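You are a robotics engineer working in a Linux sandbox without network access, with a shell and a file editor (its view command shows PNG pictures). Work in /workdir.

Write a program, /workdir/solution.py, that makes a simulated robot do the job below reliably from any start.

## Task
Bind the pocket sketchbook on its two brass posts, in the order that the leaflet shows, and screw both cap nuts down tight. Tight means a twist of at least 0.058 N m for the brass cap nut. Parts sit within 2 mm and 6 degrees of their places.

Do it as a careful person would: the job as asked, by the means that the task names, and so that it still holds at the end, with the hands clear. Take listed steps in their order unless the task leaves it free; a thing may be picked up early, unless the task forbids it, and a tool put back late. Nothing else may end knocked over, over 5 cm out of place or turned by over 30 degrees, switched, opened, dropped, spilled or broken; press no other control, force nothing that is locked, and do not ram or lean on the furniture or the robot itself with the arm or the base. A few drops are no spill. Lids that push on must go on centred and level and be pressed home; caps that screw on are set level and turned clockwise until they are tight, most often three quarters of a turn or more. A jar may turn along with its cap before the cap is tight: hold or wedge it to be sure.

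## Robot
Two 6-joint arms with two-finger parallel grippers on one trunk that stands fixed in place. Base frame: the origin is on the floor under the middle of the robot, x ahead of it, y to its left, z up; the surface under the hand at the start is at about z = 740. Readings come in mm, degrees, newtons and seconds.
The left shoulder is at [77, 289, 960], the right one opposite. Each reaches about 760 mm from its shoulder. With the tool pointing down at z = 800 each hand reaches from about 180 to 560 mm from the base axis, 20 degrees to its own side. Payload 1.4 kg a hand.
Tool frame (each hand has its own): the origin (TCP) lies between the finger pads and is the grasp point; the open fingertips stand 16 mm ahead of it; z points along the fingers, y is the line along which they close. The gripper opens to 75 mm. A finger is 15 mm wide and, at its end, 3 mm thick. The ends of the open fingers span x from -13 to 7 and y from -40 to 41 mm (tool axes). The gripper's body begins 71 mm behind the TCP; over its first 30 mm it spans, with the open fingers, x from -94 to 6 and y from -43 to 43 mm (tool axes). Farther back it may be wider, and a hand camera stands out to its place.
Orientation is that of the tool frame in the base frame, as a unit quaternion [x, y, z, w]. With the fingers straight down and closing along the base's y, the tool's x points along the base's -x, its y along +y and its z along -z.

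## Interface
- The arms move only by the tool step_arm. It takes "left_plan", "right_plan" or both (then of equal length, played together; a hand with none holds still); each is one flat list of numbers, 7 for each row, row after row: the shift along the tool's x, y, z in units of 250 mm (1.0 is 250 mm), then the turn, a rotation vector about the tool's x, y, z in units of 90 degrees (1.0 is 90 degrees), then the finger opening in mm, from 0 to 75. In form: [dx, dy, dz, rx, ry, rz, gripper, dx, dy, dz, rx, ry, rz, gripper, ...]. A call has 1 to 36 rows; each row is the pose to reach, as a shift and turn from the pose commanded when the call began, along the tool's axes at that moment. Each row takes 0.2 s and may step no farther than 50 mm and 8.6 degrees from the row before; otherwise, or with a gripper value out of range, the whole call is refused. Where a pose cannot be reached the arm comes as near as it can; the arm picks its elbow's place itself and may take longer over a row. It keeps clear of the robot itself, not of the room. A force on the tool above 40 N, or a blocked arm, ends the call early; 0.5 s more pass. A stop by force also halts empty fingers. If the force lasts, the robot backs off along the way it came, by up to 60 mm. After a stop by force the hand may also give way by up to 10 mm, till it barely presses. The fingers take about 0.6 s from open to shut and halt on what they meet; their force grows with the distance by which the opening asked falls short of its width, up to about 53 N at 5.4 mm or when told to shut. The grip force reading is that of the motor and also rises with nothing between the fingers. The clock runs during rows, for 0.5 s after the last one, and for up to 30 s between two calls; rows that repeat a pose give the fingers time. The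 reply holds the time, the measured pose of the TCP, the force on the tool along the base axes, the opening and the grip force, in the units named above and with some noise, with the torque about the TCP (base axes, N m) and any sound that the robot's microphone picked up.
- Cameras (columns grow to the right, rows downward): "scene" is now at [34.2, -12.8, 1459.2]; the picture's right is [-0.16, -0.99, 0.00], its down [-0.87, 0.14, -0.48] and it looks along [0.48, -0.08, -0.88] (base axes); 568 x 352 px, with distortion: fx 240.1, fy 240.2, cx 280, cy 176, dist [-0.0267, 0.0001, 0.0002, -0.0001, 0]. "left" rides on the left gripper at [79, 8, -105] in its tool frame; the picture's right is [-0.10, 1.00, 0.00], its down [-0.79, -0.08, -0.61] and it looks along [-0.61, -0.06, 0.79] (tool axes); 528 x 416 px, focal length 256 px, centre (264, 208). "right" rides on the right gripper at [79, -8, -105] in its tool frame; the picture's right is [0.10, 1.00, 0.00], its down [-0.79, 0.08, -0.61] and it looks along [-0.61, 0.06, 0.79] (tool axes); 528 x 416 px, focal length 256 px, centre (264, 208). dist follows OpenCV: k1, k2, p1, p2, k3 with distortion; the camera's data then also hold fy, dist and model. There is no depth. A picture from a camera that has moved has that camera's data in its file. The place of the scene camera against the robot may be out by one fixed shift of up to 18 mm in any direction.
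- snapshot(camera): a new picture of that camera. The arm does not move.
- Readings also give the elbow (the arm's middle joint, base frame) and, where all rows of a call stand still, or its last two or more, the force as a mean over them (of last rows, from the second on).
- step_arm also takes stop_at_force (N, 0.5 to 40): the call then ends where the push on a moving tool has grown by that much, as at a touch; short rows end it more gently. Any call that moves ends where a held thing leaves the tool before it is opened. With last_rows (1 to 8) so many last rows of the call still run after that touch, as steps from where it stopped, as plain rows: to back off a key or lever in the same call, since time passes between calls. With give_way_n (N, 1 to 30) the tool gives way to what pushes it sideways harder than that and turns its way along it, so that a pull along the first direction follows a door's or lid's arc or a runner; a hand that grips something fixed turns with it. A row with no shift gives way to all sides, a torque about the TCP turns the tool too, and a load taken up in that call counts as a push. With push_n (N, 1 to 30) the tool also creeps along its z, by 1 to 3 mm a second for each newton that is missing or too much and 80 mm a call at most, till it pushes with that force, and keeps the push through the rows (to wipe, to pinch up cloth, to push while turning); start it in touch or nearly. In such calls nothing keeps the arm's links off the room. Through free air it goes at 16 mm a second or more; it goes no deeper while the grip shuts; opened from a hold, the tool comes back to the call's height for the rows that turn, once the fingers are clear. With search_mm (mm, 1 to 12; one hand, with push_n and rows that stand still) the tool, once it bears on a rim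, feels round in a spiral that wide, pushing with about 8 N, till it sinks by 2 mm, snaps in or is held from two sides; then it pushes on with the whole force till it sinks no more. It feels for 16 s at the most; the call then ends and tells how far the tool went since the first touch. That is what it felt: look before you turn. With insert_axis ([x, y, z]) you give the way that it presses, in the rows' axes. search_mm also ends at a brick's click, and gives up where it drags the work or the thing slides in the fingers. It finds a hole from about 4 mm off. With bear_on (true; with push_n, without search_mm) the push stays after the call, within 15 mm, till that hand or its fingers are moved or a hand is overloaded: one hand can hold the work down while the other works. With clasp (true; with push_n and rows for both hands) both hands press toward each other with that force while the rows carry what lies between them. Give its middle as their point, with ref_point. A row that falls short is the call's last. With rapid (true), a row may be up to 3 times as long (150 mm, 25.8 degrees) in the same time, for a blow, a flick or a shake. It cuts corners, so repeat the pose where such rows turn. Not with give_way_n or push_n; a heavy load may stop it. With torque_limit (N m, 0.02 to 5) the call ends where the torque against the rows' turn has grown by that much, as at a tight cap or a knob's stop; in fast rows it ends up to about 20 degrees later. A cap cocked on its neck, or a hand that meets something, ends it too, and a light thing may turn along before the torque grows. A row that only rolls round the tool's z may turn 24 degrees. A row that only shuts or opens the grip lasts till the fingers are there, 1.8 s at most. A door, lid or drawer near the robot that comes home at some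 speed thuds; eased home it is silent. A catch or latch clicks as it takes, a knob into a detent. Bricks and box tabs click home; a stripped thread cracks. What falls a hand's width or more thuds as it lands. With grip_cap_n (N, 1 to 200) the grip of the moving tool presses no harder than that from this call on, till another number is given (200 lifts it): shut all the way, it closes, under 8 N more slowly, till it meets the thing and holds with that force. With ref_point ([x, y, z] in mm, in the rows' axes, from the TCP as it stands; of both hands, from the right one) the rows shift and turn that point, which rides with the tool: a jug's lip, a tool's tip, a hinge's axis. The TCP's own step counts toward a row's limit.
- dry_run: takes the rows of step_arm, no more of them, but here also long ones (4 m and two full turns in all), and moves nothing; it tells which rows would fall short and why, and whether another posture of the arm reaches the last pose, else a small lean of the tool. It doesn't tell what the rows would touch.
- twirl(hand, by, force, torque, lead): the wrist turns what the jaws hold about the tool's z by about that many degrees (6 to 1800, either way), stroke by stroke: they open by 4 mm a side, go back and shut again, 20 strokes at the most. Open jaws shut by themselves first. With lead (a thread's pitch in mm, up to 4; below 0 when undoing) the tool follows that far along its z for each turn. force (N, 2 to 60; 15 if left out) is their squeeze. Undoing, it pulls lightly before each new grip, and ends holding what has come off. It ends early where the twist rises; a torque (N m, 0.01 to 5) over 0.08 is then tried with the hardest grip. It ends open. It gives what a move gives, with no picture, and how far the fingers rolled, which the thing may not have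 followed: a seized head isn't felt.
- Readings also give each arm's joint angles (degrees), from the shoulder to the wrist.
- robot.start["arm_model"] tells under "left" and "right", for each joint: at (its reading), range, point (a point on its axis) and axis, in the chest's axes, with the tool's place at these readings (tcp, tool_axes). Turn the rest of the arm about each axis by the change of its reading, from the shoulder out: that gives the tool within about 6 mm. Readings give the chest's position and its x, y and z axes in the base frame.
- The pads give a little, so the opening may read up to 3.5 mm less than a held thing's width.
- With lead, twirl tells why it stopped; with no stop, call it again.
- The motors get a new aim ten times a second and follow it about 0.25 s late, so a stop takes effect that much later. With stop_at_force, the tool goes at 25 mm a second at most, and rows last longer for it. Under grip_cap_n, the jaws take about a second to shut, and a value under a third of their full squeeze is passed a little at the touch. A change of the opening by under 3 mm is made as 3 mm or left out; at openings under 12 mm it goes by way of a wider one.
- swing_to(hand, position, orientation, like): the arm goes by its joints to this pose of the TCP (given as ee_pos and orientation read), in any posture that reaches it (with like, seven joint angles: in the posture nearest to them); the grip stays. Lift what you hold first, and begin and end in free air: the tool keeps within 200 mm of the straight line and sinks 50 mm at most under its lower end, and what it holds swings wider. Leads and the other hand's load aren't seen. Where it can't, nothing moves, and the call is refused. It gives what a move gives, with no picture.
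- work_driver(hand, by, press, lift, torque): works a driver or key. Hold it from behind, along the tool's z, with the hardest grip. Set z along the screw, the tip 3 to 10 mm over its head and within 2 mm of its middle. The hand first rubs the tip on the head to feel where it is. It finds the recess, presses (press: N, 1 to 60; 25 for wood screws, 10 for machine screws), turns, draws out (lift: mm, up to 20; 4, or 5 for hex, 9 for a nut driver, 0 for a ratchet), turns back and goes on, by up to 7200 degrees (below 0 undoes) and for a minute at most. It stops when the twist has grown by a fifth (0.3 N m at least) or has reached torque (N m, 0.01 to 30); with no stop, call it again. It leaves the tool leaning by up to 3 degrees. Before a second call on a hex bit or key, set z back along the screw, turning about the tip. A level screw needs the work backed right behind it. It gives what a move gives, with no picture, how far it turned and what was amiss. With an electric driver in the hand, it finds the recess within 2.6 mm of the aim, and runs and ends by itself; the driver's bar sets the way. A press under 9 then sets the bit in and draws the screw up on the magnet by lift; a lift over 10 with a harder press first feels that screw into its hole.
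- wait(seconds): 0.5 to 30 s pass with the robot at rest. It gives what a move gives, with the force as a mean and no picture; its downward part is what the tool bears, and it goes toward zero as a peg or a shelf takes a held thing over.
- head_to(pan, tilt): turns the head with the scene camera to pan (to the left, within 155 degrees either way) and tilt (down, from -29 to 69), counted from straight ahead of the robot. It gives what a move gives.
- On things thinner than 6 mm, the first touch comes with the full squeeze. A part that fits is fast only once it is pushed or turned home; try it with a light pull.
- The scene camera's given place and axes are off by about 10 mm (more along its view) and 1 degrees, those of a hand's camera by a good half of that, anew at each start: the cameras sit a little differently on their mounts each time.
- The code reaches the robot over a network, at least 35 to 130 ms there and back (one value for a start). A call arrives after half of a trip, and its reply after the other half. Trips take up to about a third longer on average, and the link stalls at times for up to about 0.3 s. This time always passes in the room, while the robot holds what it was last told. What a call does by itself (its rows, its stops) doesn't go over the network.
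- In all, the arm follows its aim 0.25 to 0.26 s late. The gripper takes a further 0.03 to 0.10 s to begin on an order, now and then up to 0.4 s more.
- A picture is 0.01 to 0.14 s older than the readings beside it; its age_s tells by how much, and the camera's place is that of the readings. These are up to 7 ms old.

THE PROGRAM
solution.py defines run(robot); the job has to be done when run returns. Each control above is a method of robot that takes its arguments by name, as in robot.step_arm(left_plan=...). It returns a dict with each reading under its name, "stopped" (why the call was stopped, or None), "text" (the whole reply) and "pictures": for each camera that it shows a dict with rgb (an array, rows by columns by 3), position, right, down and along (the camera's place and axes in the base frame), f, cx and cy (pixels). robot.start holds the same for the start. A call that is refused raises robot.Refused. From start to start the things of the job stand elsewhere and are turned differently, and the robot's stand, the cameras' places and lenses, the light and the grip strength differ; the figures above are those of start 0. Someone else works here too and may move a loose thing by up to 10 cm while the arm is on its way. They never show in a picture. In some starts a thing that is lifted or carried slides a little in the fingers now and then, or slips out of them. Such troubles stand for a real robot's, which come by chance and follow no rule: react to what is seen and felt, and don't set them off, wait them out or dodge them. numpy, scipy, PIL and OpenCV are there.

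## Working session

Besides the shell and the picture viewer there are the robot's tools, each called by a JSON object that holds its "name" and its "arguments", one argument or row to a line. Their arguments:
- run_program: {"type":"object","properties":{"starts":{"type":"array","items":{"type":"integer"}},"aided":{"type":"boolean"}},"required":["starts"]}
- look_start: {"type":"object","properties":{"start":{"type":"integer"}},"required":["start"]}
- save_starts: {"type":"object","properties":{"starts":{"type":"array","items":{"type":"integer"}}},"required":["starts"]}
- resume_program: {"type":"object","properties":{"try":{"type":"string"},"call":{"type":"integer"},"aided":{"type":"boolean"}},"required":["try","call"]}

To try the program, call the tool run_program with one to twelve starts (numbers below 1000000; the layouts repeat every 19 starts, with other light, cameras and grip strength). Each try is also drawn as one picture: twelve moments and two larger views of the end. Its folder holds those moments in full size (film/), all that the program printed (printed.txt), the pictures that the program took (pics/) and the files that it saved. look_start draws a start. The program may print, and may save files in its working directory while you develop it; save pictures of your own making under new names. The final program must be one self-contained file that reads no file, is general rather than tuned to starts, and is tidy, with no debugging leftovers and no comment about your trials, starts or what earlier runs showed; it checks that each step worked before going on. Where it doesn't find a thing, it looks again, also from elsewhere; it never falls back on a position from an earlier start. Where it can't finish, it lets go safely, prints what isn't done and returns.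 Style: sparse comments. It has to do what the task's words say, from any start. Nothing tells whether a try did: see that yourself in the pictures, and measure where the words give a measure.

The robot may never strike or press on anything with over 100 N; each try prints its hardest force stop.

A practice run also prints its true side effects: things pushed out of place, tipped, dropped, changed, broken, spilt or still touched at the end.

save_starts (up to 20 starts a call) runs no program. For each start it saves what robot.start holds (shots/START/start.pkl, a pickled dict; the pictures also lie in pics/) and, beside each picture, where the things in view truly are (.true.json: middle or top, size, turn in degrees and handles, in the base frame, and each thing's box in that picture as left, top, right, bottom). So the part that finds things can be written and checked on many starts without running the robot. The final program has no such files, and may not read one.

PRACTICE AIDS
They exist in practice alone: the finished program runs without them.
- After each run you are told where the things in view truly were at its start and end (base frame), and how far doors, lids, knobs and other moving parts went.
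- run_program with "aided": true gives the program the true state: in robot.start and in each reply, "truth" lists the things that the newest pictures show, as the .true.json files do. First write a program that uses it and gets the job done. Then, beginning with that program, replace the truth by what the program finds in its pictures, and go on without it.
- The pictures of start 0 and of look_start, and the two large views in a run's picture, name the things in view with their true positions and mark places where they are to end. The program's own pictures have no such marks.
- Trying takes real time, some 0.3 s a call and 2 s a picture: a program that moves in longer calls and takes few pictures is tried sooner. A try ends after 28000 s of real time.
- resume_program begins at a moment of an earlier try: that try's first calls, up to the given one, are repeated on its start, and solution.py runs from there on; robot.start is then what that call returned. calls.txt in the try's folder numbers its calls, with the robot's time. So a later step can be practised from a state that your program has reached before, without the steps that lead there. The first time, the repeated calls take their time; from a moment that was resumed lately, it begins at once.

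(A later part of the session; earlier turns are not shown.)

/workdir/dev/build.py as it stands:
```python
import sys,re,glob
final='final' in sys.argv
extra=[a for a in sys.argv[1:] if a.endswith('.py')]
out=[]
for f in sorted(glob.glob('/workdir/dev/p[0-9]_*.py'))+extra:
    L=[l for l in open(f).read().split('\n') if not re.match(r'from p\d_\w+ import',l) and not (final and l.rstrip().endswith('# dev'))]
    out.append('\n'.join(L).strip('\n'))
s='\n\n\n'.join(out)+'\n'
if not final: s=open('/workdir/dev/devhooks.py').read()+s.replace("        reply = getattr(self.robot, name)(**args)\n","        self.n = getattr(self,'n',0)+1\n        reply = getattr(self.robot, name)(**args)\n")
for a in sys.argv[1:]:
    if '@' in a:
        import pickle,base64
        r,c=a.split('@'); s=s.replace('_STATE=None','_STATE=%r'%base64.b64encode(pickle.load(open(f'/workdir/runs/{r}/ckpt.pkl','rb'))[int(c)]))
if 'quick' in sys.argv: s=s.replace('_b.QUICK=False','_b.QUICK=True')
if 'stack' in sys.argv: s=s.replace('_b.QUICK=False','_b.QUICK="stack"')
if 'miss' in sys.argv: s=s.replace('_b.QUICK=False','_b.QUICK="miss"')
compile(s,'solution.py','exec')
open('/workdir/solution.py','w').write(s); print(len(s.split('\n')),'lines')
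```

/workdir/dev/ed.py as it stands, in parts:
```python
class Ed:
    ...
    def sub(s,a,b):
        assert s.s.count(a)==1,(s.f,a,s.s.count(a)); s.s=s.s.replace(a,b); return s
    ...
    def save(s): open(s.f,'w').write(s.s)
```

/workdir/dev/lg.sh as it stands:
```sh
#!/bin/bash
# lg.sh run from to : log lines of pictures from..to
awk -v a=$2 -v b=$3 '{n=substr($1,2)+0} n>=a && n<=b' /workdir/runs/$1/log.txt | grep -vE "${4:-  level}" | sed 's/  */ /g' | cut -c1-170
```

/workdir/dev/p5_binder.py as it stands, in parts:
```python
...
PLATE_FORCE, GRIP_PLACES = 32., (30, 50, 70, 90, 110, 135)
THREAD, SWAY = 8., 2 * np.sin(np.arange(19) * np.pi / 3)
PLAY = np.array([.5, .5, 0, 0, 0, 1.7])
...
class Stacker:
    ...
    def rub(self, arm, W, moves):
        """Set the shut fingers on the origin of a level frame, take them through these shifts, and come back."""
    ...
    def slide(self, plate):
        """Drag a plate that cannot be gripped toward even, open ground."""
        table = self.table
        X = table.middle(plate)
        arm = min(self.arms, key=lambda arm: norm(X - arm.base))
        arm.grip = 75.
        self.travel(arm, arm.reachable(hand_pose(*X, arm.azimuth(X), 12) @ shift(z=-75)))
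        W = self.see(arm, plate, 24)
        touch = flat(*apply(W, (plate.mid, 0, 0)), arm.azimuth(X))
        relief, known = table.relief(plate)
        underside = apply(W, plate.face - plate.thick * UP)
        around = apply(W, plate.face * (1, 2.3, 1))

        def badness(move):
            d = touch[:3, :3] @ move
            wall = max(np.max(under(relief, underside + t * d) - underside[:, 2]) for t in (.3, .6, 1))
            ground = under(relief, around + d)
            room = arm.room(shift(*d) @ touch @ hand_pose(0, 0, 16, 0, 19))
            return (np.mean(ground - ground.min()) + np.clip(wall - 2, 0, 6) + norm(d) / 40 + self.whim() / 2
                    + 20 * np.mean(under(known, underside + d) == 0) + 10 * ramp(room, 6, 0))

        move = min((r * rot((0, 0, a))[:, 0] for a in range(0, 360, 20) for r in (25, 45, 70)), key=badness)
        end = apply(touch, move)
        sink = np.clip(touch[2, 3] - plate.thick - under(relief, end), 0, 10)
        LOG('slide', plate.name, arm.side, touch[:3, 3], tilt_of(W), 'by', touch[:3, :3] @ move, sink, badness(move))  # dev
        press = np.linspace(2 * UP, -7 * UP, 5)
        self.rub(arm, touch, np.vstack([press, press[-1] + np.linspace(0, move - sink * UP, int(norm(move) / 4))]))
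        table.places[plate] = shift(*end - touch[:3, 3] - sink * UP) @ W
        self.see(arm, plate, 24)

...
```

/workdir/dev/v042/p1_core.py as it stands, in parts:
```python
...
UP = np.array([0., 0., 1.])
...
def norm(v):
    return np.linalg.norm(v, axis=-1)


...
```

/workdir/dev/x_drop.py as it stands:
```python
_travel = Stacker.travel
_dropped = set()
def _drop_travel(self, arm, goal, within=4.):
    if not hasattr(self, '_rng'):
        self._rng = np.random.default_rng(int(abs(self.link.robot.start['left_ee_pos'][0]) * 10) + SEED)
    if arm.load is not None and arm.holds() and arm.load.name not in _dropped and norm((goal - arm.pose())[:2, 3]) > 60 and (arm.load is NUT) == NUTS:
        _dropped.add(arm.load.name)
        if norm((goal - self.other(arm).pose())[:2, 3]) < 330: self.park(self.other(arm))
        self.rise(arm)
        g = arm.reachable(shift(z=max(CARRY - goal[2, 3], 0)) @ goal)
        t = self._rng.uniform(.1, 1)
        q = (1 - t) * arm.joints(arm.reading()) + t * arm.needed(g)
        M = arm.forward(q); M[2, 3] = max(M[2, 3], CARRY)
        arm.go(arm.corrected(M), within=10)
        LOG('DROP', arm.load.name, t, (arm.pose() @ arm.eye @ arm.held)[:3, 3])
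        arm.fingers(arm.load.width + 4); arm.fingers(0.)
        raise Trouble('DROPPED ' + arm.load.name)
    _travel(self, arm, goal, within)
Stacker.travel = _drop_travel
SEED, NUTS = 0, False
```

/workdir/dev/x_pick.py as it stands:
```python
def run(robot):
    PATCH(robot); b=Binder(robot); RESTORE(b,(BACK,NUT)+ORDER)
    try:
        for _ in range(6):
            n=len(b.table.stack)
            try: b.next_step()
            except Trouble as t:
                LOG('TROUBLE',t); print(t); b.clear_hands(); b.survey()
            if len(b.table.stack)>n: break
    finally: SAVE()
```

View /workdir/runs/043_start4/film.png

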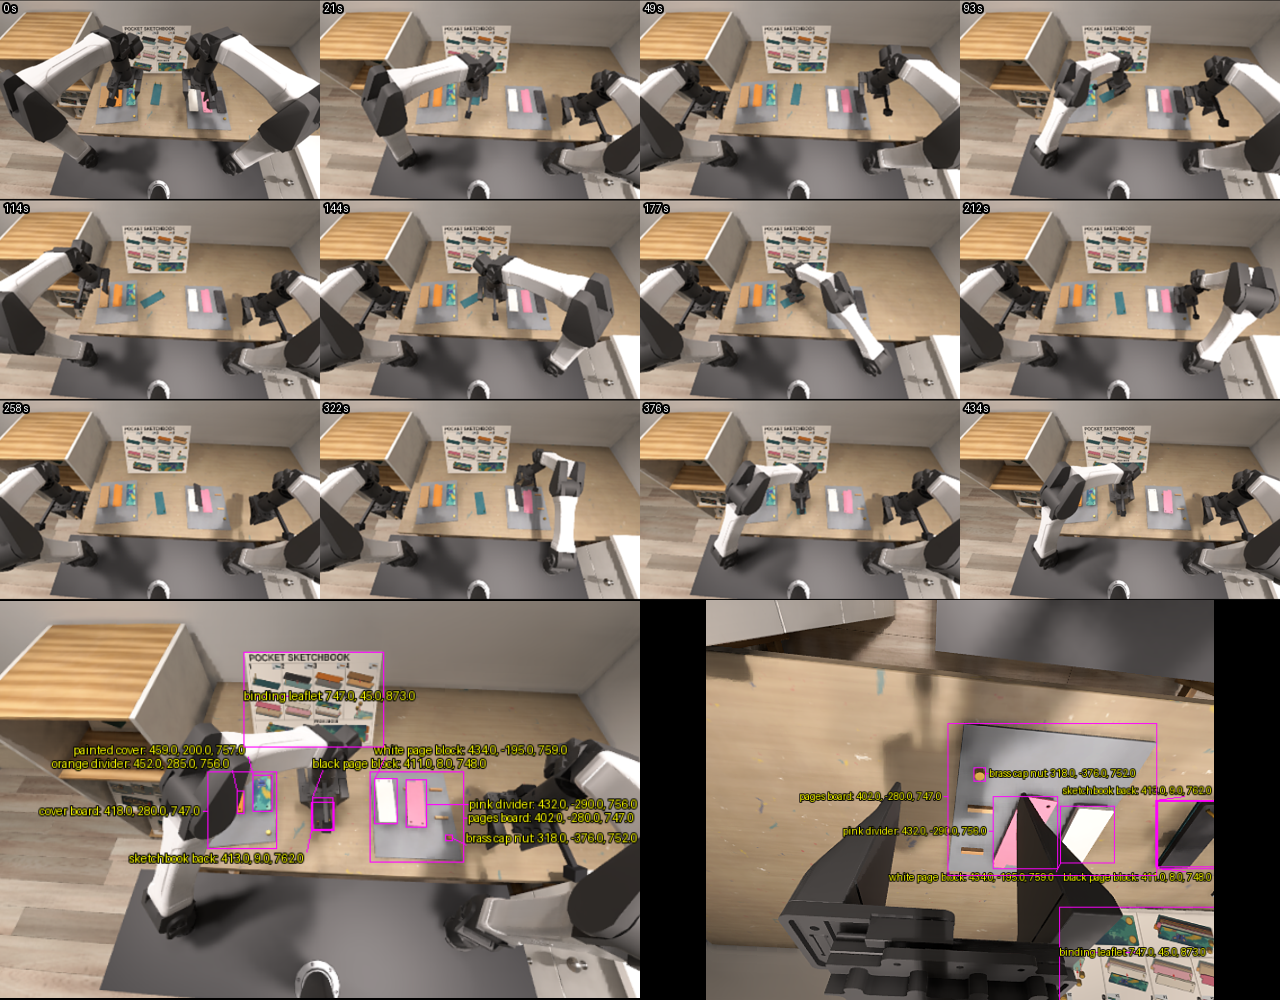

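```bash
cd /workdir && python3 dev/build.py dev/x_pick.py 042_start5@321
```

```text
2071 lines
```

{"name": "resume_program", "arguments": {
  "try": "042_start5",
  "call": 321
}}

```text
start 5: the program ran to its end; ended at 842 s after 77 calls; force stops 0; side effects: none; picture: runs/044_start5/film.png
truly, at the start (base frame, mm): sketchbook back middle [430.0, 43.0, 762.0], turned 55.0 degrees; black page block middle [381.0, -365.0, 759.0], turned 0.0 degrees; orange divider middle [398.0, 320.0, 756.0], turned 2.0 degrees; kraft page block middle [389.0, 404.0, 759.0], turned 2.0 degrees; pink divider middle [386.0, -280.0, 756.0], turned 0.0 degrees; white page block middle [384.0, -195.0, 759.0], turned 180.0 degrees; painted cover middle [397.0, 234.0, 757.0], turned 2.0 degrees; brass cap nut middle [292.0, 366.0, 752.0], turned 4.0 degrees; brass cap nut middle [271.0, -242.0, 752.0], turned 124.0 degrees; cover board middle [364.0, 318.0, 747.0], turned -88.0 degrees; pages board middle [352.0, -280.0, 747.0], turned -90.0 degrees; binding leaflet middle [674.0, 63.0, 873.0], turned -84.0 degrees
truly, at the end (base frame, mm): sketchbook back middle [417.0, 18.0, 762.0], turned 10.0 degrees; black page block middle [415.0, 17.0, 748.0], turned 10.0 degrees; orange divider middle [420.0, 18.0, 753.0], turned 10.0 degrees; kraft page block middle [416.0, 17.0, 759.0], turned 10.0 degrees; pink divider middle [421.0, 16.0, 764.0], turned 9.0 degrees; white page block middle [383.0, -195.0, 759.0], turned 180.0 degrees; painted cover middle [396.0, 247.0, 757.0], turned 2.0 degrees; brass cap nut middle [271.0, -242.0, 752.0], turned 124.0 degrees; pages board middle [352.0, -280.0, 747.0], turned -90.0 degrees; binding leaflet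 middle [674.0, 63.0, 873.0], turned -84.0 degrees; cover board middle [364.0, 318.0, 747.0], turned -88.0 degrees
```

```bash
cd /workdir && dev/lg.sh 044_start5 0 200 | grep -vE "track|book |held" | head -70
```

```text
 next pink divider [8. 8. 8. 8. 8. 8.] 0.0 6 False
p0 c324 see pink divider 0.97 1.14 [-0.88 -1.85 -0.03 0.92 0.69 -0.18]
p0 c324 posts? 0.6 [0.19 0.01]
p0 c324 slide pink divider right [437.22 -44.66 742.74] 0.36 by [ 10.33 -22.77 0. ] 0.0 0.62
p0 c324 rub 4 [0.98 8.77 7.26] [-0.5, 0.7, 3.4]
p1 c331 see pink divider 1.0 1.12 [-4.06 18.45 0.21 -0.19 -0.13 -0.11]
p1 c331 posts? 0.58 [0.37 0.02]
p1 c331 next pink divider [8. 8. 8. 8. 8. 8.] 0.0 6 False
p2 c333 see pink divider 1.0 1.0 [ 0.86 -1.62 -0.1 0.29 0.22 -0.25]
p2 c333 posts? 0.56 [0.35 0.02]
p2 c333 slide pink divider right [441.61 -51.71 742.82] 0.29 by [-20.89 -13.73 0. ] 0.0 0.62
p2 c333 rub 4 [11.51 5.99 7.39] [2.6, 2.9, 1.5]
p3 c341 see pink divider 1.0 1.14 [15.82 8.63 -0.12 0.21 -0.02 0.21]
p3 c341 posts? 0.56 [0.36 0.01]
p3 c341 next pink divider [8. 8. 8. 8. 8. 8.] 0.0 6 False
p4 c343 see pink divider 1.0 1.1 [ 0.78 -1.12 0.13 0.22 0.19 -0.24]
p4 c343 posts? 0.56 [0.37 0.02]
p4 c343 slide pink divider right [435.96 -55.56 742.84] 0.3 by [-20.91 -13.7 0. ] 0.0 0.62
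p4 c343 rub 4 [10.58 5.3 7.39] [2.4, 2.6, 0.7]
p5 c350 see pink divider 1.0 0.98 [16.07 8.52 -0.11 0.01 0.04 0.24]
p5 c350 posts? 0.49 [0.35 0.02]
p5 c350 next pink divider [8. 8. 8. 8. 8. 8.] 0.0 6 False
p6 c352 see pink divider 1.0 1.13 [-0.06 0.24 0.5 0.25 0.21 -0. ]
p6 c352 posts? 0.47 [0.1 0.02]
p6 c352 slide pink divider right [429.5 -57.8 742.96] 0.3 by [ 9.85 -22.98 0. ] 0.0 0.62
p6 c352 rub 4 [-0.52 6.72 6.68] [-0.9, 1.6, 2.0]
p7 c359 see pink divider 1.0 1.09 [-3.45 16.68 -0.43 -0.11 -0.04 -0.28]
p7 c359 posts? 0.45 [0.03 0.02]
p7 c359 next pink divider [0. 0. 0. 0. 0. 0.] 0.0 6 False
p8 c364 see pink divider 1.0 1.13 [ 3.17 2.65 1.42 -0.39 -0.52 -0.57]
p8 c364 posts? 0.69 [0.12 0.14]
p9 c366 see pink divider 1.0 1.13 [ 1.19 0.18 0.96 -0.04 -0.26 0.09]
p9 c366 posts? 0.36 [0.19 0.63]
p9 c366 down [-0.39 -0.13 -2.08 0.12 -0.01 0.08] [-1.5, 1.8, 0.6]
p9 c366 width 52.9 28.6
p19 c391 sway pink divider -13.0 [ 0.97 -0.68 4.55] [0.2, -0.1, 3.3]
p19 c391 sway pink divider -13.0 [0.97 0.12 4.66] [0.5, -1.2, 1.7]
p19 c391 sway pink divider -13.0 [ 0.77 -0.58 3.45] [-0.3, 0.0, 0.6]
p19 c391 sway pink divider -13.0 [ 1.07 -0.78 4.55] [0.4, 0.1, 2.1]
p19 c391 release -0.62 -19.0 [ 1.08 -0.78 10.55] [0.4, 0.1, 2.1]
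p20 c398 see pink divider 0.99 1.03 [ 0.34 -0.72 1.36 0.04 -0.42 -0.5 ]
p20 c398 posts? 0.93 [1.5 1.83]
p20 c398 seat pink divider 0 1.14 [-1.01 -0.63 -0. ]
```

```bash
cd /workdir/dev && python3 - <<'E'
from ed import Ed
e=Ed('p5_binder.py')
e.sub("""        press = np.linspace(2 * UP, -7 * UP, 5)
        self.rub(arm, touch, np.vstack([press, press[-1] + np.linspace(0, move - sink * UP, int(norm(move) / 4))]))
""","""        press, drag = np.linspace(2 * UP, -7 * UP, 5), move * (1 + TRAIL / norm(move)) - sink * UP
        self.rub(arm, touch, np.vstack([press, press[-1] + np.linspace(0, drag, int(norm(drag) / 4))]))
""")
e.sub("THREAD, SWAY = 8., 2 *","THREAD, TRAIL, SWAY = 8., 14., 2 *")
e.save()
E
cd /workdir && python3 dev/build.py stack dev/x_drop.py
```

```text
2081 lines
```

{"name": "run_program", "arguments": {
  "starts": [0,1,2,3,4,5,6,7,8,9,10,13]
}}

```text
start 0: the program ran to its end; ended at 1245 s after 586 calls; force stops 0; side effects: none; picture: runs/045_start0/film.png
truly, at the start (base frame, mm): sketchbook back middle [506.0, -27.0, 762.0], turned 121.0 degrees; black page block middle [481.0, -415.0, 759.0], turned 0.0 degrees; orange divider middle [495.0, 270.0, 756.0], turned 2.0 degrees; kraft page block middle [487.0, 354.0, 759.0], turned 2.0 degrees; pink divider middle [486.0, -330.0, 756.0], turned 0.0 degrees; white page block middle [484.0, -245.0, 759.0], turned 180.0 degrees; painted cover middle [494.0, 185.0, 757.0], turned 2.0 degrees; brass cap nut middle [300.0, 167.0, 748.0], turned -88.0 degrees; brass cap nut middle [372.0, -216.0, 752.0], turned -91.0 degrees; cover board middle [461.0, 269.0, 747.0], turned -88.0 degrees; pages board middle [452.0, -330.0, 747.0], turned -90.0 degrees
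truly, at the end (base frame, mm): sketchbook back middle [416.0, 18.0, 762.0], turned 10.0 degrees; black page block middle [414.0, 17.0, 748.0], turned 10.0 degrees; orange divider middle [420.0, 19.0, 753.0], turned 10.0 degrees; kraft page block middle [414.0, 18.0, 759.0], turned 10.0 degrees; pink divider middle [420.0, 19.0, 764.0], turned 10.0 degrees; white page block middle [415.0, 18.0, 769.0], turned 10.0 degrees; painted cover middle [416.0, 18.0, 775.0], turned 10.0 degrees; brass cap nut middle [300.0, 167.0, 748.0], turned -88.0 degrees; brass cap nut middle [372.0, -216.0, 752.0], turned -91.0 degrees; pages board middle [452.0, -330.0, 747.0], turned -90.0 degrees; cover board middle [461.0, 269.0, 747.0], turned -88.0 degrees
Taking a new look, as DROPPED back.
Taking a new look, as DROPPED black page block.
Taking a new look, as DROPPED orange divider.
Taking a new look, as DROPPED kraft page block.
Taking a new look, as DROPPED pink divider.
Taking a new look, as the white page block is not where it was.
Taking a new look, as DROPPED white page block.
Taking a new look, as DROPPED painted cover.
Not done: 2 of the 2 nuts not tight.

start 1: the program ran to its end; ended at 1728 s after 821 calls; force stops 0; side effects: none; picture: runs/045_start1/film.png
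truly, at the start (base frame, mm): sketchbook back middle [520.0, -113.0, 762.0], turned 154.0 degrees; black page block middle [481.0, -465.0, 759.0], turned 0.0 degrees; orange divider middle [498.0, 201.0, 756.0], turned 5.0 degrees; kraft page block middle [485.0, 285.0, 759.0], turned 5.0 degrees; pink divider middle [486.0, -380.0, 756.0], turned 0.0 degrees; white page block middle [484.0, -295.0, 759.0], turned 180.0 degrees; painted cover middle [502.0, 116.0, 757.0], turned 5.0 degrees; brass cap nut middle [296.0, 160.0, 746.0], turned -167.0 degrees; brass cap nut middle [403.0, -242.0, 746.0], turned -95.0 degrees; pages board middle [452.0, -380.0, 747.0], turned -90.0 degrees; cover board middle [464.0, 198.0, 747.0], turned -85.0 degrees
truly, at the end (base frame, mm): sketchbook back middle [403.0, -1.0, 762.0], turned 14.0 degrees; black page block middle [403.0, -2.0, 748.0], turned 14.0 degrees; orange divider middle [407.0, 2.0, 753.0], turned 16.0 degrees; kraft page block middle [358.0, -97.0, 744.0], turned 10.0 degrees; pink divider middle [408.0, -87.0, 749.0], turned 11.0 degrees; white page block middle [484.0, -295.0, 759.0], turned -180.0 degrees; painted cover middle [501.0, 116.0, 757.0], turned 6.0 degrees; brass cap nut middle [296.0, 160.0, 746.0], turned -167.0 degrees; brass cap nut middle [403.0, -242.0, 746.0], turned -95.0 degrees; pages board middle [452.0, -380.0, 747.0], turned -90.0 degrees; cover board middle [464.0, 198.0, 747.0], turned -85.0 degrees
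Taking a new look, as DROPPED back.
Taking a new look, as DROPPED black page block.
Taking a new look, as DROPPED orange divider.
Taking a new look, as DROPPED kraft page block.
Taking a new look, as DROPPED pink divider.
Taking a new look, as the book is not where it was.
Taking a new look, as the book is not where it was.
Taking a new look, as the book is not where it was.
Taking a new look, as the book is not where it was.
Taking a new look, as the book is not where it was.
Taking a new look, as the book is not where it was.
Taking a new look, as the book is not where it was.
Taking a new look, as the book is not where it was.
Not done: the pink divider is not on the posts; the white page block is not on the posts; the painted cover is not on the posts; 2 of the 2 nuts not tight.

start 2: the program ran to its end; ended at 958 s after 486 calls; force stops 0; side effects: none; picture: runs/045_start2/film.png
truly, at the start (base frame, mm): sketchbook back middle [397.0, 15.0, 762.0], turned 14.0 degrees; black page block middle [481.0, -365.0, 759.0], turned 0.0 degrees; orange divider middle [481.0, 310.0, 756.0], turned 9.0 degrees; kraft page block middle [462.0, 393.0, 759.0], turned 9.0 degrees; pink divider middle [486.0, -280.0, 756.0], turned 0.0 degrees; white page block middle [484.0, -195.0, 759.0], turned 180.0 degrees; painted cover middle [491.0, 226.0, 757.0], turned 9.0 degrees; brass cap nut middle [370.0, 283.0, 752.0], turned 169.0 degrees; brass cap nut middle [352.0, -369.0, 752.0], turned -145.0 degrees; pages board middle [452.0, -280.0, 747.0], turned -90.0 degrees; cover board middle [448.0, 305.0, 747.0], turned -81.0 degrees
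truly, at the end (base frame, mm): sketchbook back middle [395.0, 14.0, 762.0], turned 13.0 degrees; black page block middle [394.0, 14.0, 748.0], turned 13.0 degrees; orange divider middle [399.0, 14.0, 753.0], turned 13.0 degrees; kraft page block middle [393.0, 14.0, 759.0], turned 14.0 degrees; pink divider middle [399.0, 14.0, 764.0], turned 13.0 degrees; white page block middle [394.0, 12.0, 769.0], turned 12.0 degrees; painted cover middle [395.0, 12.0, 775.0], turned 12.0 degrees; brass cap nut middle [370.0, 283.0, 752.0], turned 169.0 degrees; brass cap nut middle [352.0, -369.0, 752.0], turned -145.0 degrees; cover board middle [448.0, 305.0, 747.0], turned -81.0 degrees; pages board middle [452.0, -280.0, 747.0], turned -90.0 degrees
Taking a new look, as DROPPED black page block.
Taking a new look, as DROPPED orange divider.
Taking a new look, as DROPPED kraft page block.
Taking a new look, as DROPPED pink divider.
Taking a new look, as DROPPED white page block.
Taking a new look, as the right arm was stopped: stopped in row 9 (right hand): the held thing left the tool; the commanded pose is now the measured one.
Taking a new look, as DROPPED painted cover.
Not done: 2 of the 2 nuts not tight.

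start 3: the program ran to its end; ended at 2157 s after 997 calls; force stops 0; side effects: none; picture: runs/045_start3/film.png
truly, at the start (base frame, mm): sketchbook back middle [354.0, 16.0, 762.0], turned -97.0 degrees; black page block middle [381.0, -415.0, 759.0], turned 0.0 degrees; orange divider middle [410.0, 274.0, 756.0], turned -3.0 degrees; kraft page block middle [409.0, 359.0, 759.0], turned -3.0 degrees; pink divider middle [386.0, -330.0, 756.0], turned 0.0 degrees; white page block middle [384.0, -245.0, 759.0], turned 180.0 degrees; painted cover middle [401.0, 189.0, 757.0], turned -3.0 degrees; brass cap nut middle [225.0, 163.0, 752.0], turned 101.0 degrees; brass cap nut middle [245.0, -250.0, 752.0], turned -121.0 degrees; pages board middle [352.0, -330.0, 747.0], turned -90.0 degrees; cover board middle [376.0, 275.0, 747.0], turned -93.0 degrees; binding leaflet middle [681.0, 42.0, 873.0], turned -86.0 degrees
truly, at the end (base frame, mm): sketchbook back middle [411.0, 15.0, 762.0], turned 10.0 degrees; black page block middle [409.0, 15.0, 748.0], turned 10.0 degrees; orange divider middle [415.0, 13.0, 753.0], turned 8.0 degrees; kraft page block middle [410.0, 12.0, 759.0], turned 8.0 degrees; pink divider middle [436.0, -244.0, 764.0], turned 2.0 degrees; white page block middle [383.0, -245.0, 759.0], turned -180.0 degrees; painted cover middle [401.0, 189.0, 757.0], turned -3.0 degrees; brass cap nut middle [225.0, 164.0, 752.0], turned 101.0 degrees; brass cap nut middle [245.0, -250.0, 752.0], turned -121.0 degrees; pages board middle [352.0, -330.0, 747.0], turned -90.0 degrees; cover board middle [376.0, 275.0, 747.0], turned -93.0 degrees
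Taking a new look, as DROPPED black page block.
Taking a new look, as DROPPED orange divider.
Taking a new look, as DROPPED kraft page block.
Taking a new look, as DROPPED pink divider.
Taking a new look, as the left arm does not reach its goal.
Taking a new look, as the left arm does not reach its goal.
Taking a new look, as the left arm does not reach its goal.
Taking a new look, as the left arm does not reach its goal.
Taking a new look, as the left arm does not reach its goal.
Taking a new look, as the left arm does not reach its goal.
Taking a new look, as the left arm does not reach its goal.
Taking a new look, as the left arm does not reach its goal.
Taking a new look, as the left arm does not reach its goal.
Taking a new look, as the left arm does not reach its goal.
Taking a new look, as the left arm does not reach its goal.
Taking a new look, as the left arm does not reach its goal.
Taking a new look, as the left arm does not reach its goal.
Taking a new look, as the left arm does not reach its goal.
Taking a new look, as the left arm does not reach its goal.
Taking a new look, as the left arm does not reach its goal.
Taking a new look, as the left arm does not reach its goal.
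Taking a new look, as the left arm does not reach its goal.
Taking a new look, as the left arm does not reach its goal.
Taking a new look, as the left arm does not reach its goal.
Taking a new look, as the left arm does not reach its goal.
Taking a new look, as the left arm does not reach its goal.
Taking a new look, as the left arm does not reach its goal.
Taking a new look, as the left arm does not reach its goal.
Taking a new look, as the left arm does not reach its goal.
Taking a new look, as the left arm does not reach its goal.
Taking a new look, as the left arm does not reach its goal.
Taking a new look, as the left arm does not reach its goal.
Taking a new look, as the left arm does not reach its goal.
Not done: the pink divider is not on the posts; the white page block is not on the posts; the painted cover is not on the posts; 2 of the 2 nuts not tight.

start 4: the program ran to its end; ended at 1723 s after 804 calls; force stops 0; side effects: none; picture: runs/045_start4/film.png
truly, at the start (base frame, mm): sketchbook back middle [476.0, 36.0, 762.0], turned 174.0 degrees; black page block middle [431.0, -365.0, 759.0], turned 0.0 degrees; orange divider middle [452.0, 285.0, 756.0], turned 8.0 degrees; kraft page block middle [435.0, 368.0, 759.0], turned 8.0 degrees; pink divider middle [436.0, -280.0, 756.0], turned 0.0 degrees; white page block middle [434.0, -195.0, 759.0], turned -180.0 degrees; painted cover middle [459.0, 200.0, 757.0], turned 8.0 degrees; brass cap nut middle [311.0, 159.0, 752.0], turned -22.0 degrees; brass cap nut middle [318.0, -376.0, 752.0], turned -60.0 degrees; cover board middle [418.0, 280.0, 747.0], turned -82.0 degrees; pages board middle [402.0, -280.0, 747.0], turned -90.0 degrees
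truly, at the end (base frame, mm): sketchbook back middle [415.0, 20.0, 762.0], turned 9.0 degrees; black page block middle [414.0, 20.0, 748.0], turned 10.0 degrees; orange divider middle [419.0, 21.0, 753.0], turned 9.0 degrees; kraft page block middle [414.0, 19.0, 759.0], turned 9.0 degrees; pink divider middle [281.0, 1.0, 741.0], turned 90.0 degrees; white page block middle [434.0, -195.0, 759.0], turned 180.0 degrees; painted cover middle [447.0, -46.0, 742.0], turned 8.0 degrees; brass cap nut middle [318.0, -376.0, 752.0], turned -60.0 degrees; pages board middle [402.0, -280.0, 747.0], turned -90.0 degrees; cover board middle [418.0, 280.0, 747.0], turned -82.0 degrees
Taking a new look, as DROPPED back.
Taking a new look, as DROPPED black page block.
Taking a new look, as DROPPED orange divider.
Taking a new look, as the book is not where it was.
Taking a new look, as the book is not where it was.
Taking a new look, as the book is not where it was.
Taking a new look, as the book is not where it was.
Taking a new look, as DROPPED kraft page block.
Taking a new look, as DROPPED pink divider.
Not done: the pink divider is not on the posts; the white page block is not on the posts; the painted cover is not on the posts; 2 of the 2 nuts not tight.

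start 5: the program ran to its end; ended at 1877 s after 846 calls; force stops 0; side effects: none; picture: runs/045_start5/film.png
truly, at the start (base frame, mm): sketchbook back middle [430.0, 43.0, 762.0], turned 55.0 degrees; black page block middle [381.0, -365.0, 759.0], turned 0.0 degrees; orange divider middle [398.0, 320.0, 756.0], turned 2.0 degrees; kraft page block middle [389.0, 404.0, 759.0], turned 2.0 degrees; pink divider middle [386.0, -280.0, 756.0], turned 0.0 degrees; white page block middle [384.0, -195.0, 759.0], turned 180.0 degrees; painted cover middle [397.0, 234.0, 757.0], turned 2.0 degrees; brass cap nut middle [292.0, 366.0, 752.0], turned 4.0 degrees; brass cap nut middle [271.0, -242.0, 752.0], turned 124.0 degrees; cover board middle [364.0, 318.0, 747.0], turned -88.0 degrees; pages board middle [352.0, -280.0, 747.0], turned -90.0 degrees; binding leaflet middle [674.0, 63.0, 873.0], turned -84.0 degrees
truly, at the end (base frame, mm): sketchbook back middle [433.0, 81.0, 762.0], turned 16.0 degrees; black page block middle [401.0, 107.0, 772.0], turned 20.0 degrees; orange divider middle [407.0, 109.0, 776.0], turned 19.0 degrees; kraft page block middle [438.0, 311.0, 759.0], turned 5.0 degrees; pink divider middle [386.0, -280.0, 756.0], turned 0.0 degrees; white page block middle [384.0, -197.0, 759.0], turned 180.0 degrees; painted cover middle [397.0, 239.0, 757.0], turned 3.0 degrees; brass cap nut middle [292.0, 366.0, 752.0], turned 4.0 degrees; brass cap nut middle [271.0, -242.0, 752.0], turned 124.0 degrees; cover board middle [364.0, 319.0, 747.0], turned -88.0 degrees; pages board middle [352.0, -280.0, 747.0], turned -90.0 degrees
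Taking a new look, as DROPPED black page block.
Taking a new look, as DROPPED orange divider.
Taking a new look, as the fingers missed the orange divider.
Taking a new look, as DROPPED kraft page block.
Taking a new look, as not all the parts were found.
Taking a new look, as not all the parts were found.
Taking a new look, as not all the parts were found.
Taking a new look, as not all the parts were found.
Taking a new look, as not all the parts were found.
Taking a new look, as not all the parts were found.
Taking a new look, as the kraft page block is not where it was.
Taking a new look, as not all the parts were found.
Taking a new look, as not all the parts were found.
Taking a new look, as not all the parts were found.
Taking a new look, as not all the parts were found.
Taking a new look, as not all the parts were found.
Not done: the kraft page block is not on the posts; the pink divider is not on the posts; the white page block is not on the posts; the painted cover is not on the posts; 2 of the 2 nuts not tight.

start 6: the program ran to its end; ended at 1351 s after 619 calls; force stops 0; side effects: none; picture: runs/045_start6/film.png
truly, at the start (base frame, mm): sketchbook back middle [530.0, 15.0, 762.0], turned -122.0 degrees; black page block middle [531.0, -365.0, 759.0], turned 0.0 degrees; orange divider middle [511.0, 292.0, 756.0], turned 0.0 degrees; kraft page block middle [506.0, 377.0, 759.0], turned 0.0 degrees; pink divider middle [536.0, -280.0, 756.0], turned 0.0 degrees; white page block middle [534.0, -195.0, 759.0], turned -180.0 degrees; painted cover middle [506.0, 207.0, 757.0], turned 0.0 degrees; brass cap nut middle [397.0, 342.0, 752.0], turned 98.0 degrees; brass cap nut middle [414.0, -149.0, 749.0], turned 148.0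 degrees; cover board middle [477.0, 292.0, 747.0], turned -90.0 degrees; pages board middle [502.0, -280.0, 747.0], turned -90.0 degrees
truly, at the end (base frame, mm): sketchbook back middle [412.0, 28.0, 762.0], turned 10.0 degrees; black page block middle [411.0, 27.0, 748.0], turned 10.0 degrees; orange divider middle [415.0, 29.0, 753.0], turned 10.0 degrees; kraft page block middle [410.0, 28.0, 759.0], turned 10.0 degrees; pink divider middle [415.0, 28.0, 764.0], turned 10.0 degrees; white page block middle [410.0, 26.0, 769.0], turned 10.0 degrees; painted cover middle [412.0, 28.0, 775.0], turned 11.0 degrees; brass cap nut middle [397.0, 342.0, 752.0], turned 98.0 degrees; brass cap nut middle [414.0, -149.0, 749.0], turned 149.0 degrees; cover board middle [477.0, 292.0, 747.0], turned -90.0 degrees; pages board middle [502.0, -280.0, 747.0], turned -90.0 degrees
Taking a new look, as DROPPED back.
Taking a new look, as DROPPED black page block.
Taking a new look, as DROPPED orange divider.
Taking a new look, as DROPPED kraft page block.
Taking a new look, as DROPPED pink divider.
Taking a new look, as the book is not where it was.
Taking a new look, as the book is not where it was.
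Taking a new look, as DROPPED white page block.
Taking a new look, as DROPPED painted cover.
Not done: 2 of the 2 nuts not tight.

start 7: the program ran to its end; ended at 1704 s after 790 calls; force stops 0; side effects: none; picture: runs/045_start7/film.png
truly, at the start (base frame, mm): sketchbook back middle [484.0, 18.0, 762.0], turned -40.0 degrees; black page block middle [431.0, -365.0, 759.0], turned 0.0 degrees; orange divider middle [425.0, 306.0, 756.0], turned -5.0 degrees; kraft page block middle [427.0, 391.0, 759.0], turned -5.0 degrees; pink divider middle [436.0, -280.0, 756.0], turned 0.0 degrees; white page block middle [434.0, -195.0, 759.0], turned 180.0 degrees; painted cover middle [414.0, 222.0, 757.0], turned -5.0 degrees; brass cap nut middle [310.0, 209.0, 752.0], turned -125.0 degrees; brass cap nut middle [296.0, -283.0, 752.0], turned 34.0 degrees; cover board middle [391.0, 309.0, 747.0], turned -95.0 degrees; pages board middle [402.0, -280.0, 747.0], turned -90.0 degrees
truly, at the end (base frame, mm): sketchbook back middle [413.0, 13.0, 762.0], turned 14.0 degrees; black page block middle [411.0, 12.0, 748.0], turned 13.0 degrees; orange divider middle [417.0, 13.0, 753.0], turned 13.0 degrees; kraft page block middle [411.0, 12.0, 759.0], turned 13.0 degrees; pink divider middle [418.0, 107.0, 749.0], turned 14.0 degrees; white page block middle [394.0, 99.0, 744.0], turned -167.0 degrees; painted cover middle [414.0, 222.0, 757.0], turned -5.0 degrees; brass cap nut middle [310.0, 209.0, 752.0], turned -125.0 degrees; brass cap nut middle [296.0, -283.0, 752.0], turned 34.0 degrees; cover board middle [391.0, 309.0, 747.0], turned -95.0 degrees; pages board middle [402.0, -280.0, 747.0], turned -90.0 degrees
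Taking a new look, as DROPPED back.
Taking a new look, as DROPPED black page block.
Taking a new look, as DROPPED orange divider.
Taking a new look, as DROPPED kraft page block.
Taking a new look, as DROPPED pink divider.
Taking a new look, as the book is not where it was.
Taking a new look, as the book is not where it was.
Taking a new look, as the book is not where it was.
Taking a new look, as the book is not where it was.
Taking a new look, as the book is not where it was.
Taking a new look, as the book is not where it was.
Taking a new look, as the book is not where it was.
Not done: the pink divider is not on the posts; the white page block is not on the posts; the painted cover is not on the posts; 2 of the 2 nuts not tight.

start 8: the program ran to its end; ended at 1726 s after 824 calls; force stops 0; side effects: none; picture: runs/045_start8/film.png
truly, at the start (base frame, mm): sketchbook back middle [524.0, 37.0, 762.0], turned 24.0 degrees; black page block middle [531.0, -365.0, 759.0], turned 0.0 degrees; orange divider middle [521.0, 306.0, 756.0], turned -2.0 degrees; kraft page block middle [519.0, 391.0, 759.0], turned -2.0 degrees; pink divider middle [536.0, -280.0, 756.0], turned 0.0 degrees; white page block middle [534.0, -195.0, 759.0], turned 180.0 degrees; painted cover middle [514.0, 221.0, 757.0], turned -2.0 degrees; brass cap nut middle [408.0, 250.0, 752.0], turned -15.0 degrees; brass cap nut middle [534.0, -474.0, 746.0], turned 126.0 degrees; cover board middle [487.0, 307.0, 747.0], turned -92.0 degrees; pages board middle [502.0, -280.0, 747.0], turned -90.0 degrees
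truly, at the end (base frame, mm): sketchbook back middle [416.0, 29.0, 762.0], turned 9.0 degrees; black page block middle [415.0, 29.0, 748.0], turned 9.0 degrees; orange divider middle [420.0, 29.0, 753.0], turned 8.0 degrees; kraft page block middle [414.0, 30.0, 759.0], turned 9.0 degrees; pink divider middle [419.0, 30.0, 764.0], turned 9.0 degrees; white page block middle [415.0, 28.0, 769.0], turned 8.0 degrees; painted cover middle [416.0, 29.0, 775.0], turned 8.0 degrees; brass cap nut middle [408.0, 249.0, 752.0], turned -14.0 degrees; cover board middle [487.0, 307.0, 747.0], turned -92.0 degrees; pages board middle [502.0, -280.0, 747.0], turned -90.0 degrees
Taking a new look, as DROPPED back.
Taking a new look, as DROPPED black page block.
Taking a new look, as DROPPED orange divider.
Taking a new look, as DROPPED kraft page block.
Taking a new look, as DROPPED pink divider.
Taking a new look, as the white page block is not where it was.
Taking a new look, as DROPPED white page block.
Taking a new look, as DROPPED painted cover.
Taking a new look, as the left arm was stopped: stopped in row 7 (left hand): the held thing left the tool; the commanded pose is now the measured one.
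Taking a new look, as the fingers missed the painted cover.
Not done: 2 of the 2 nuts not tight.

start 9: the program ran to its end; ended at 1719 s after 816 calls; force stops 0; side effects: none; picture: runs/045_start9/film.png
truly, at the start (base frame, mm): sketchbook back middle [469.0, 50.0, 762.0], turned 15.0 degrees; black page block middle [431.0, -315.0, 759.0], turned 0.0 degrees; orange divider middle [445.0, 365.0, 756.0], turned -2.0 degrees; kraft page block middle [443.0, 450.0, 759.0], turned -2.0 degrees; pink divider middle [436.0, -230.0, 756.0], turned 0.0 degrees; white page block middle [434.0, -145.0, 759.0], turned 180.0 degrees; painted cover middle [438.0, 280.0, 757.0], turned -2.0 degrees; brass cap nut middle [281.0, 200.0, 746.0], turned -50.0 degrees; brass cap nut middle [305.0, -387.0, 746.0], turned 127.0 degrees; pages board middle [402.0, -230.0, 747.0], turned -90.0 degrees; cover board middle [411.0, 366.0, 747.0], turned -92.0 degrees
truly, at the end (base frame, mm): sketchbook back middle [444.0, 28.0, 762.0], turned 13.0 degrees; black page block middle [443.0, 29.0, 748.0], turned 12.0 degrees; orange divider middle [449.0, 29.0, 753.0], turned 12.0 degrees; kraft page block middle [444.0, 28.0, 759.0], turned 12.0 degrees; pink divider middle [449.0, 29.0, 764.0], turned 12.0 degrees; white page block middle [444.0, 25.0, 770.0], turned 10.0 degrees; painted cover middle [427.0, 60.0, 763.0], turned 10.0 degrees; brass cap nut middle [281.0, 200.0, 746.0], turned -50.0 degrees; brass cap nut middle [305.0, -387.0, 746.0], turned 127.0 degrees; cover board middle [411.0, 366.0, 747.0], turned -92.0 degrees; pages board middle [402.0, -230.0, 747.0], turned -90.0 degrees
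Taking a new look, as DROPPED back.
Taking a new look, as DROPPED black page block.
Taking a new look, as DROPPED orange divider.
Taking a new look, as the book is not where it was.
Taking a new look, as the book is not where it was.
Taking a new look, as the book is not where it was.
Taking a new look, as DROPPED kraft page block.
Taking a new look, as DROPPED pink divider.
Taking a new look, as DROPPED white page block.
Taking a new look, as DROPPED painted cover.
Taking a new look, as the painted cover is not where it was.
Taking a new look, as the painted cover is not where it was.
Taking a new look, as the painted cover is not where it was.
Taking a new look, as the painted cover is not where it was.
Not done: the painted cover is not on the posts; 2 of the 2 nuts not tight.

start 10: the program ran to its end; ended at 1585 s after 760 calls; force stops 0; side effects: none; picture: runs/045_start10/film.png
truly, at the start (base frame, mm): sketchbook back middle [366.0, 22.0, 762.0], turned -31.0 degrees; black page block middle [381.0, -365.0, 759.0], turned 0.0 degrees; orange divider middle [417.0, 282.0, 756.0], turned -2.0 degrees; kraft page block middle [415.0, 367.0, 759.0], turned -2.0 degrees; pink divider middle [386.0, -280.0, 756.0], turned 0.0 degrees; white page block middle [384.0, -195.0, 759.0], turned 180.0 degrees; painted cover middle [409.0, 197.0, 757.0], turned -2.0 degrees; brass cap nut middle [225.0, 266.0, 749.0], turned 144.0 degrees; brass cap nut middle [256.0, -357.0, 752.0], turned -33.0 degrees; cover board middle [383.0, 283.0, 747.0], turned -92.0 degrees; pages board middle [352.0, -280.0, 747.0], turned -90.0 degrees; binding leaflet middle [682.0, 26.0, 873.0], turned -98.0 degrees
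truly, at the end (base frame, mm): sketchbook back middle [415.0, -1.0, 762.0], turned 6.0 degrees; black page block middle [414.0, -2.0, 748.0], turned 6.0 degrees; orange divider middle [419.0, -2.0, 753.0], turned 6.0 degrees; kraft page block middle [414.0, -1.0, 759.0], turned 6.0 degrees; pink divider middle [420.0, -1.0, 764.0], turned 6.0 degrees; white page block middle [414.0, -1.0, 769.0], turned 7.0 degrees; painted cover middle [415.0, -3.0, 775.0], turned 6.0 degrees; brass cap nut middle [225.0, 266.0, 749.0], turned 144.0 degrees; brass cap nut middle [256.0, -357.0, 752.0], turned -33.0 degrees; pages board middle [352.0, -280.0, 747.0], turned -90.0 degrees; cover board middle [383.0, 283.0, 747.0], turned -92.0 degrees
Taking a new look, as DROPPED black page block.
Taking a new look, as the book is not where it was.
Taking a new look, as DROPPED orange divider.
Taking a new look, as the book is not where it was.
Taking a new look, as the book is not where it was.
Taking a new look, as DROPPED kraft page block.
Taking a new look, as DROPPED pink divider.
Taking a new look, as the right arm does not reach its goal.
Taking a new look, as DROPPED white page block.
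Taking a new look, as DROPPED painted cover.
Not done: 2 of the 2 nuts not tight.

start 13: the program ran to its end; ended at 1470 s after 695 calls; force stops 0; side effects: none; picture: runs/045_start13/film.png
truly, at the start (base frame, mm): sketchbook back middle [455.0, -66.0, 762.0], turned 16.0 degrees; black page block middle [531.0, -365.0, 759.0], turned 0.0 degrees; orange divider middle [532.0, 301.0, 756.0], turned 12.0 degrees; kraft page block middle [509.0, 383.0, 759.0], turned 12.0 degrees; pink divider middle [536.0, -280.0, 756.0], turned 0.0 degrees; white page block middle [534.0, -195.0, 759.0], turned 180.0 degrees; painted cover middle [545.0, 217.0, 757.0], turned 12.0 degrees; brass cap nut middle [406.0, 164.0, 752.0], turned -98.0 degrees; brass cap nut middle [571.0, -438.0, 746.0], turned -101.0 degrees; pages board middle [502.0, -280.0, 747.0], turned -90.0 degrees; cover board middle [499.0, 294.0, 747.0], turned -78.0 degrees
truly, at the end (base frame, mm): sketchbook back middle [437.0, -8.0, 762.0], turned 12.0 degrees; black page block middle [436.0, -8.0, 748.0], turned 12.0 degrees; orange divider middle [442.0, -8.0, 753.0], turned 12.0 degrees; kraft page block middle [436.0, -9.0, 759.0], turned 11.0 degrees; pink divider middle [441.0, -9.0, 764.0], turned 11.0 degrees; white page block middle [436.0, -11.0, 769.0], turned 10.0 degrees; painted cover middle [438.0, -11.0, 775.0], turned 10.0 degrees; brass cap nut middle [406.0, 164.0, 752.0], turned -98.0 degrees; brass cap nut middle [571.0, -438.0, 746.0], turned -101.0 degrees; pages board middle [502.0, -280.0, 747.0], turned -90.0 degrees; cover board middle [499.0, 294.0, 747.0], turned -78.0 degrees
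Taking a new look, as DROPPED back.
Taking a new look, as DROPPED black page block.
Taking a new look, as DROPPED orange divider.
Taking a new look, as DROPPED kraft page block.
Taking a new look, as DROPPED pink divider.
Taking a new look, as the right arm does not reach its goal.
Taking a new look, as DROPPED white page block.
Taking a new look, as DROPPED painted cover.
Not done: 2 of the 2 nuts not tight.
```

```bash
cd /workdir; grep -n -A1 "TROUBLE" runs/045_start3/log.txt | sed -n 8,24p | cut -c1-200; n=$(grep -n "does not reach" runs/045_start3/log.txt | head -1 | cut -d: -f1); sed -n "$((n-14)),$((n+8))p" runs/045_start3/log.txt | sed 's/  */ /g' | cut -c1-200
```

```text
129-p57 c172 _drop_travel < lowerings < <genexpr> < thread < stack_next < next_step < work
--
194:p85 c264 TROUBLE DROPPED pink divider
195-p85 c264 _drop_travel < lowerings < <genexpr> < thread < stack_next < next_step < work
--
201:p94 c292 TROUBLE the left arm does not reach its goal
202-p94 c292 go < travel < _drop_travel < survey < work
--
208:p103 c317 TROUBLE the left arm does not reach its goal
209-p103 c317 go < travel < _drop_travel < survey < work
--
215:p112 c342 TROUBLE the left arm does not reach its goal
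216-p112 c342 go < travel < _drop_travel < survey < work
--
222:p121 c367 TROUBLE the left arm does not reach its goal
223-p121 c367 go < travel < _drop_travel < survey < work
--
p83 c257 level right [ 0.11 -0.08] -0.27 had [-0.67 0.99 -0.6 ]
p84 c259 see pink divider 0.99 1.13 [-0.23 -0.1 0.07 -0.09 -0.07 0.02]
p84 c259 level right [0.09 0.07] -0.09 had [-0.62 0.98 -0.43]
p84 c259 down [ 0.93 0.27 1. 0.02 0.19 -0.09] [-0.3, 0.2, 1.5]
p84 c259 width 53.0 28.7
p85 c264 held 0.99 [ 0.53 1.09 0.09 -0.96 0.07 -0.88]
p85 c264 DROP pink divider 0.3 [ 366.05 -249.7 828.21]
p85 c264 TROUBLE DROPPED pink divider
p85 c264 _drop_travel < lowerings < <genexpr> < thread < stack_next < next_step < work
p93 c289 found painted cover [404. 189. 758.] 1.35
p93 c289 found pink divider [ 436. -249. 765.] 0.89
p93 c289 found kraft page block [411. 15. 764.] 1.34
p93 c289 found white page block [ 280. -252. 778.] 0.26
p93 c289 nuts 0.48@225,160 0.15@342,482 0.12@356,263 0.09@360,348 0.09@337,-347 0.09@462,352
p94 c292 TROUBLE the left arm does not reach its goal
p94 c292 go < travel < _drop_travel < survey < work
p102 c314 found painted cover [403. 189. 758.] 1.32
p102 c314 found pink divider [ 435. -249. 766.] 1.34
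p102 c314 found kraft page block [411. 16. 764.] 1.34
p102 c314 found white page block [ 281. -251. 774.] 0.37
p102 c314 nuts 0.50@225,160 0.12@357,263 0.09@300,468 0.09@360,349 0.09@337,-347 0.08@461,344
p103 c317 TROUBLE the left arm does not reach its goal
p103 c317 go < travel < _drop_travel < survey < work
```

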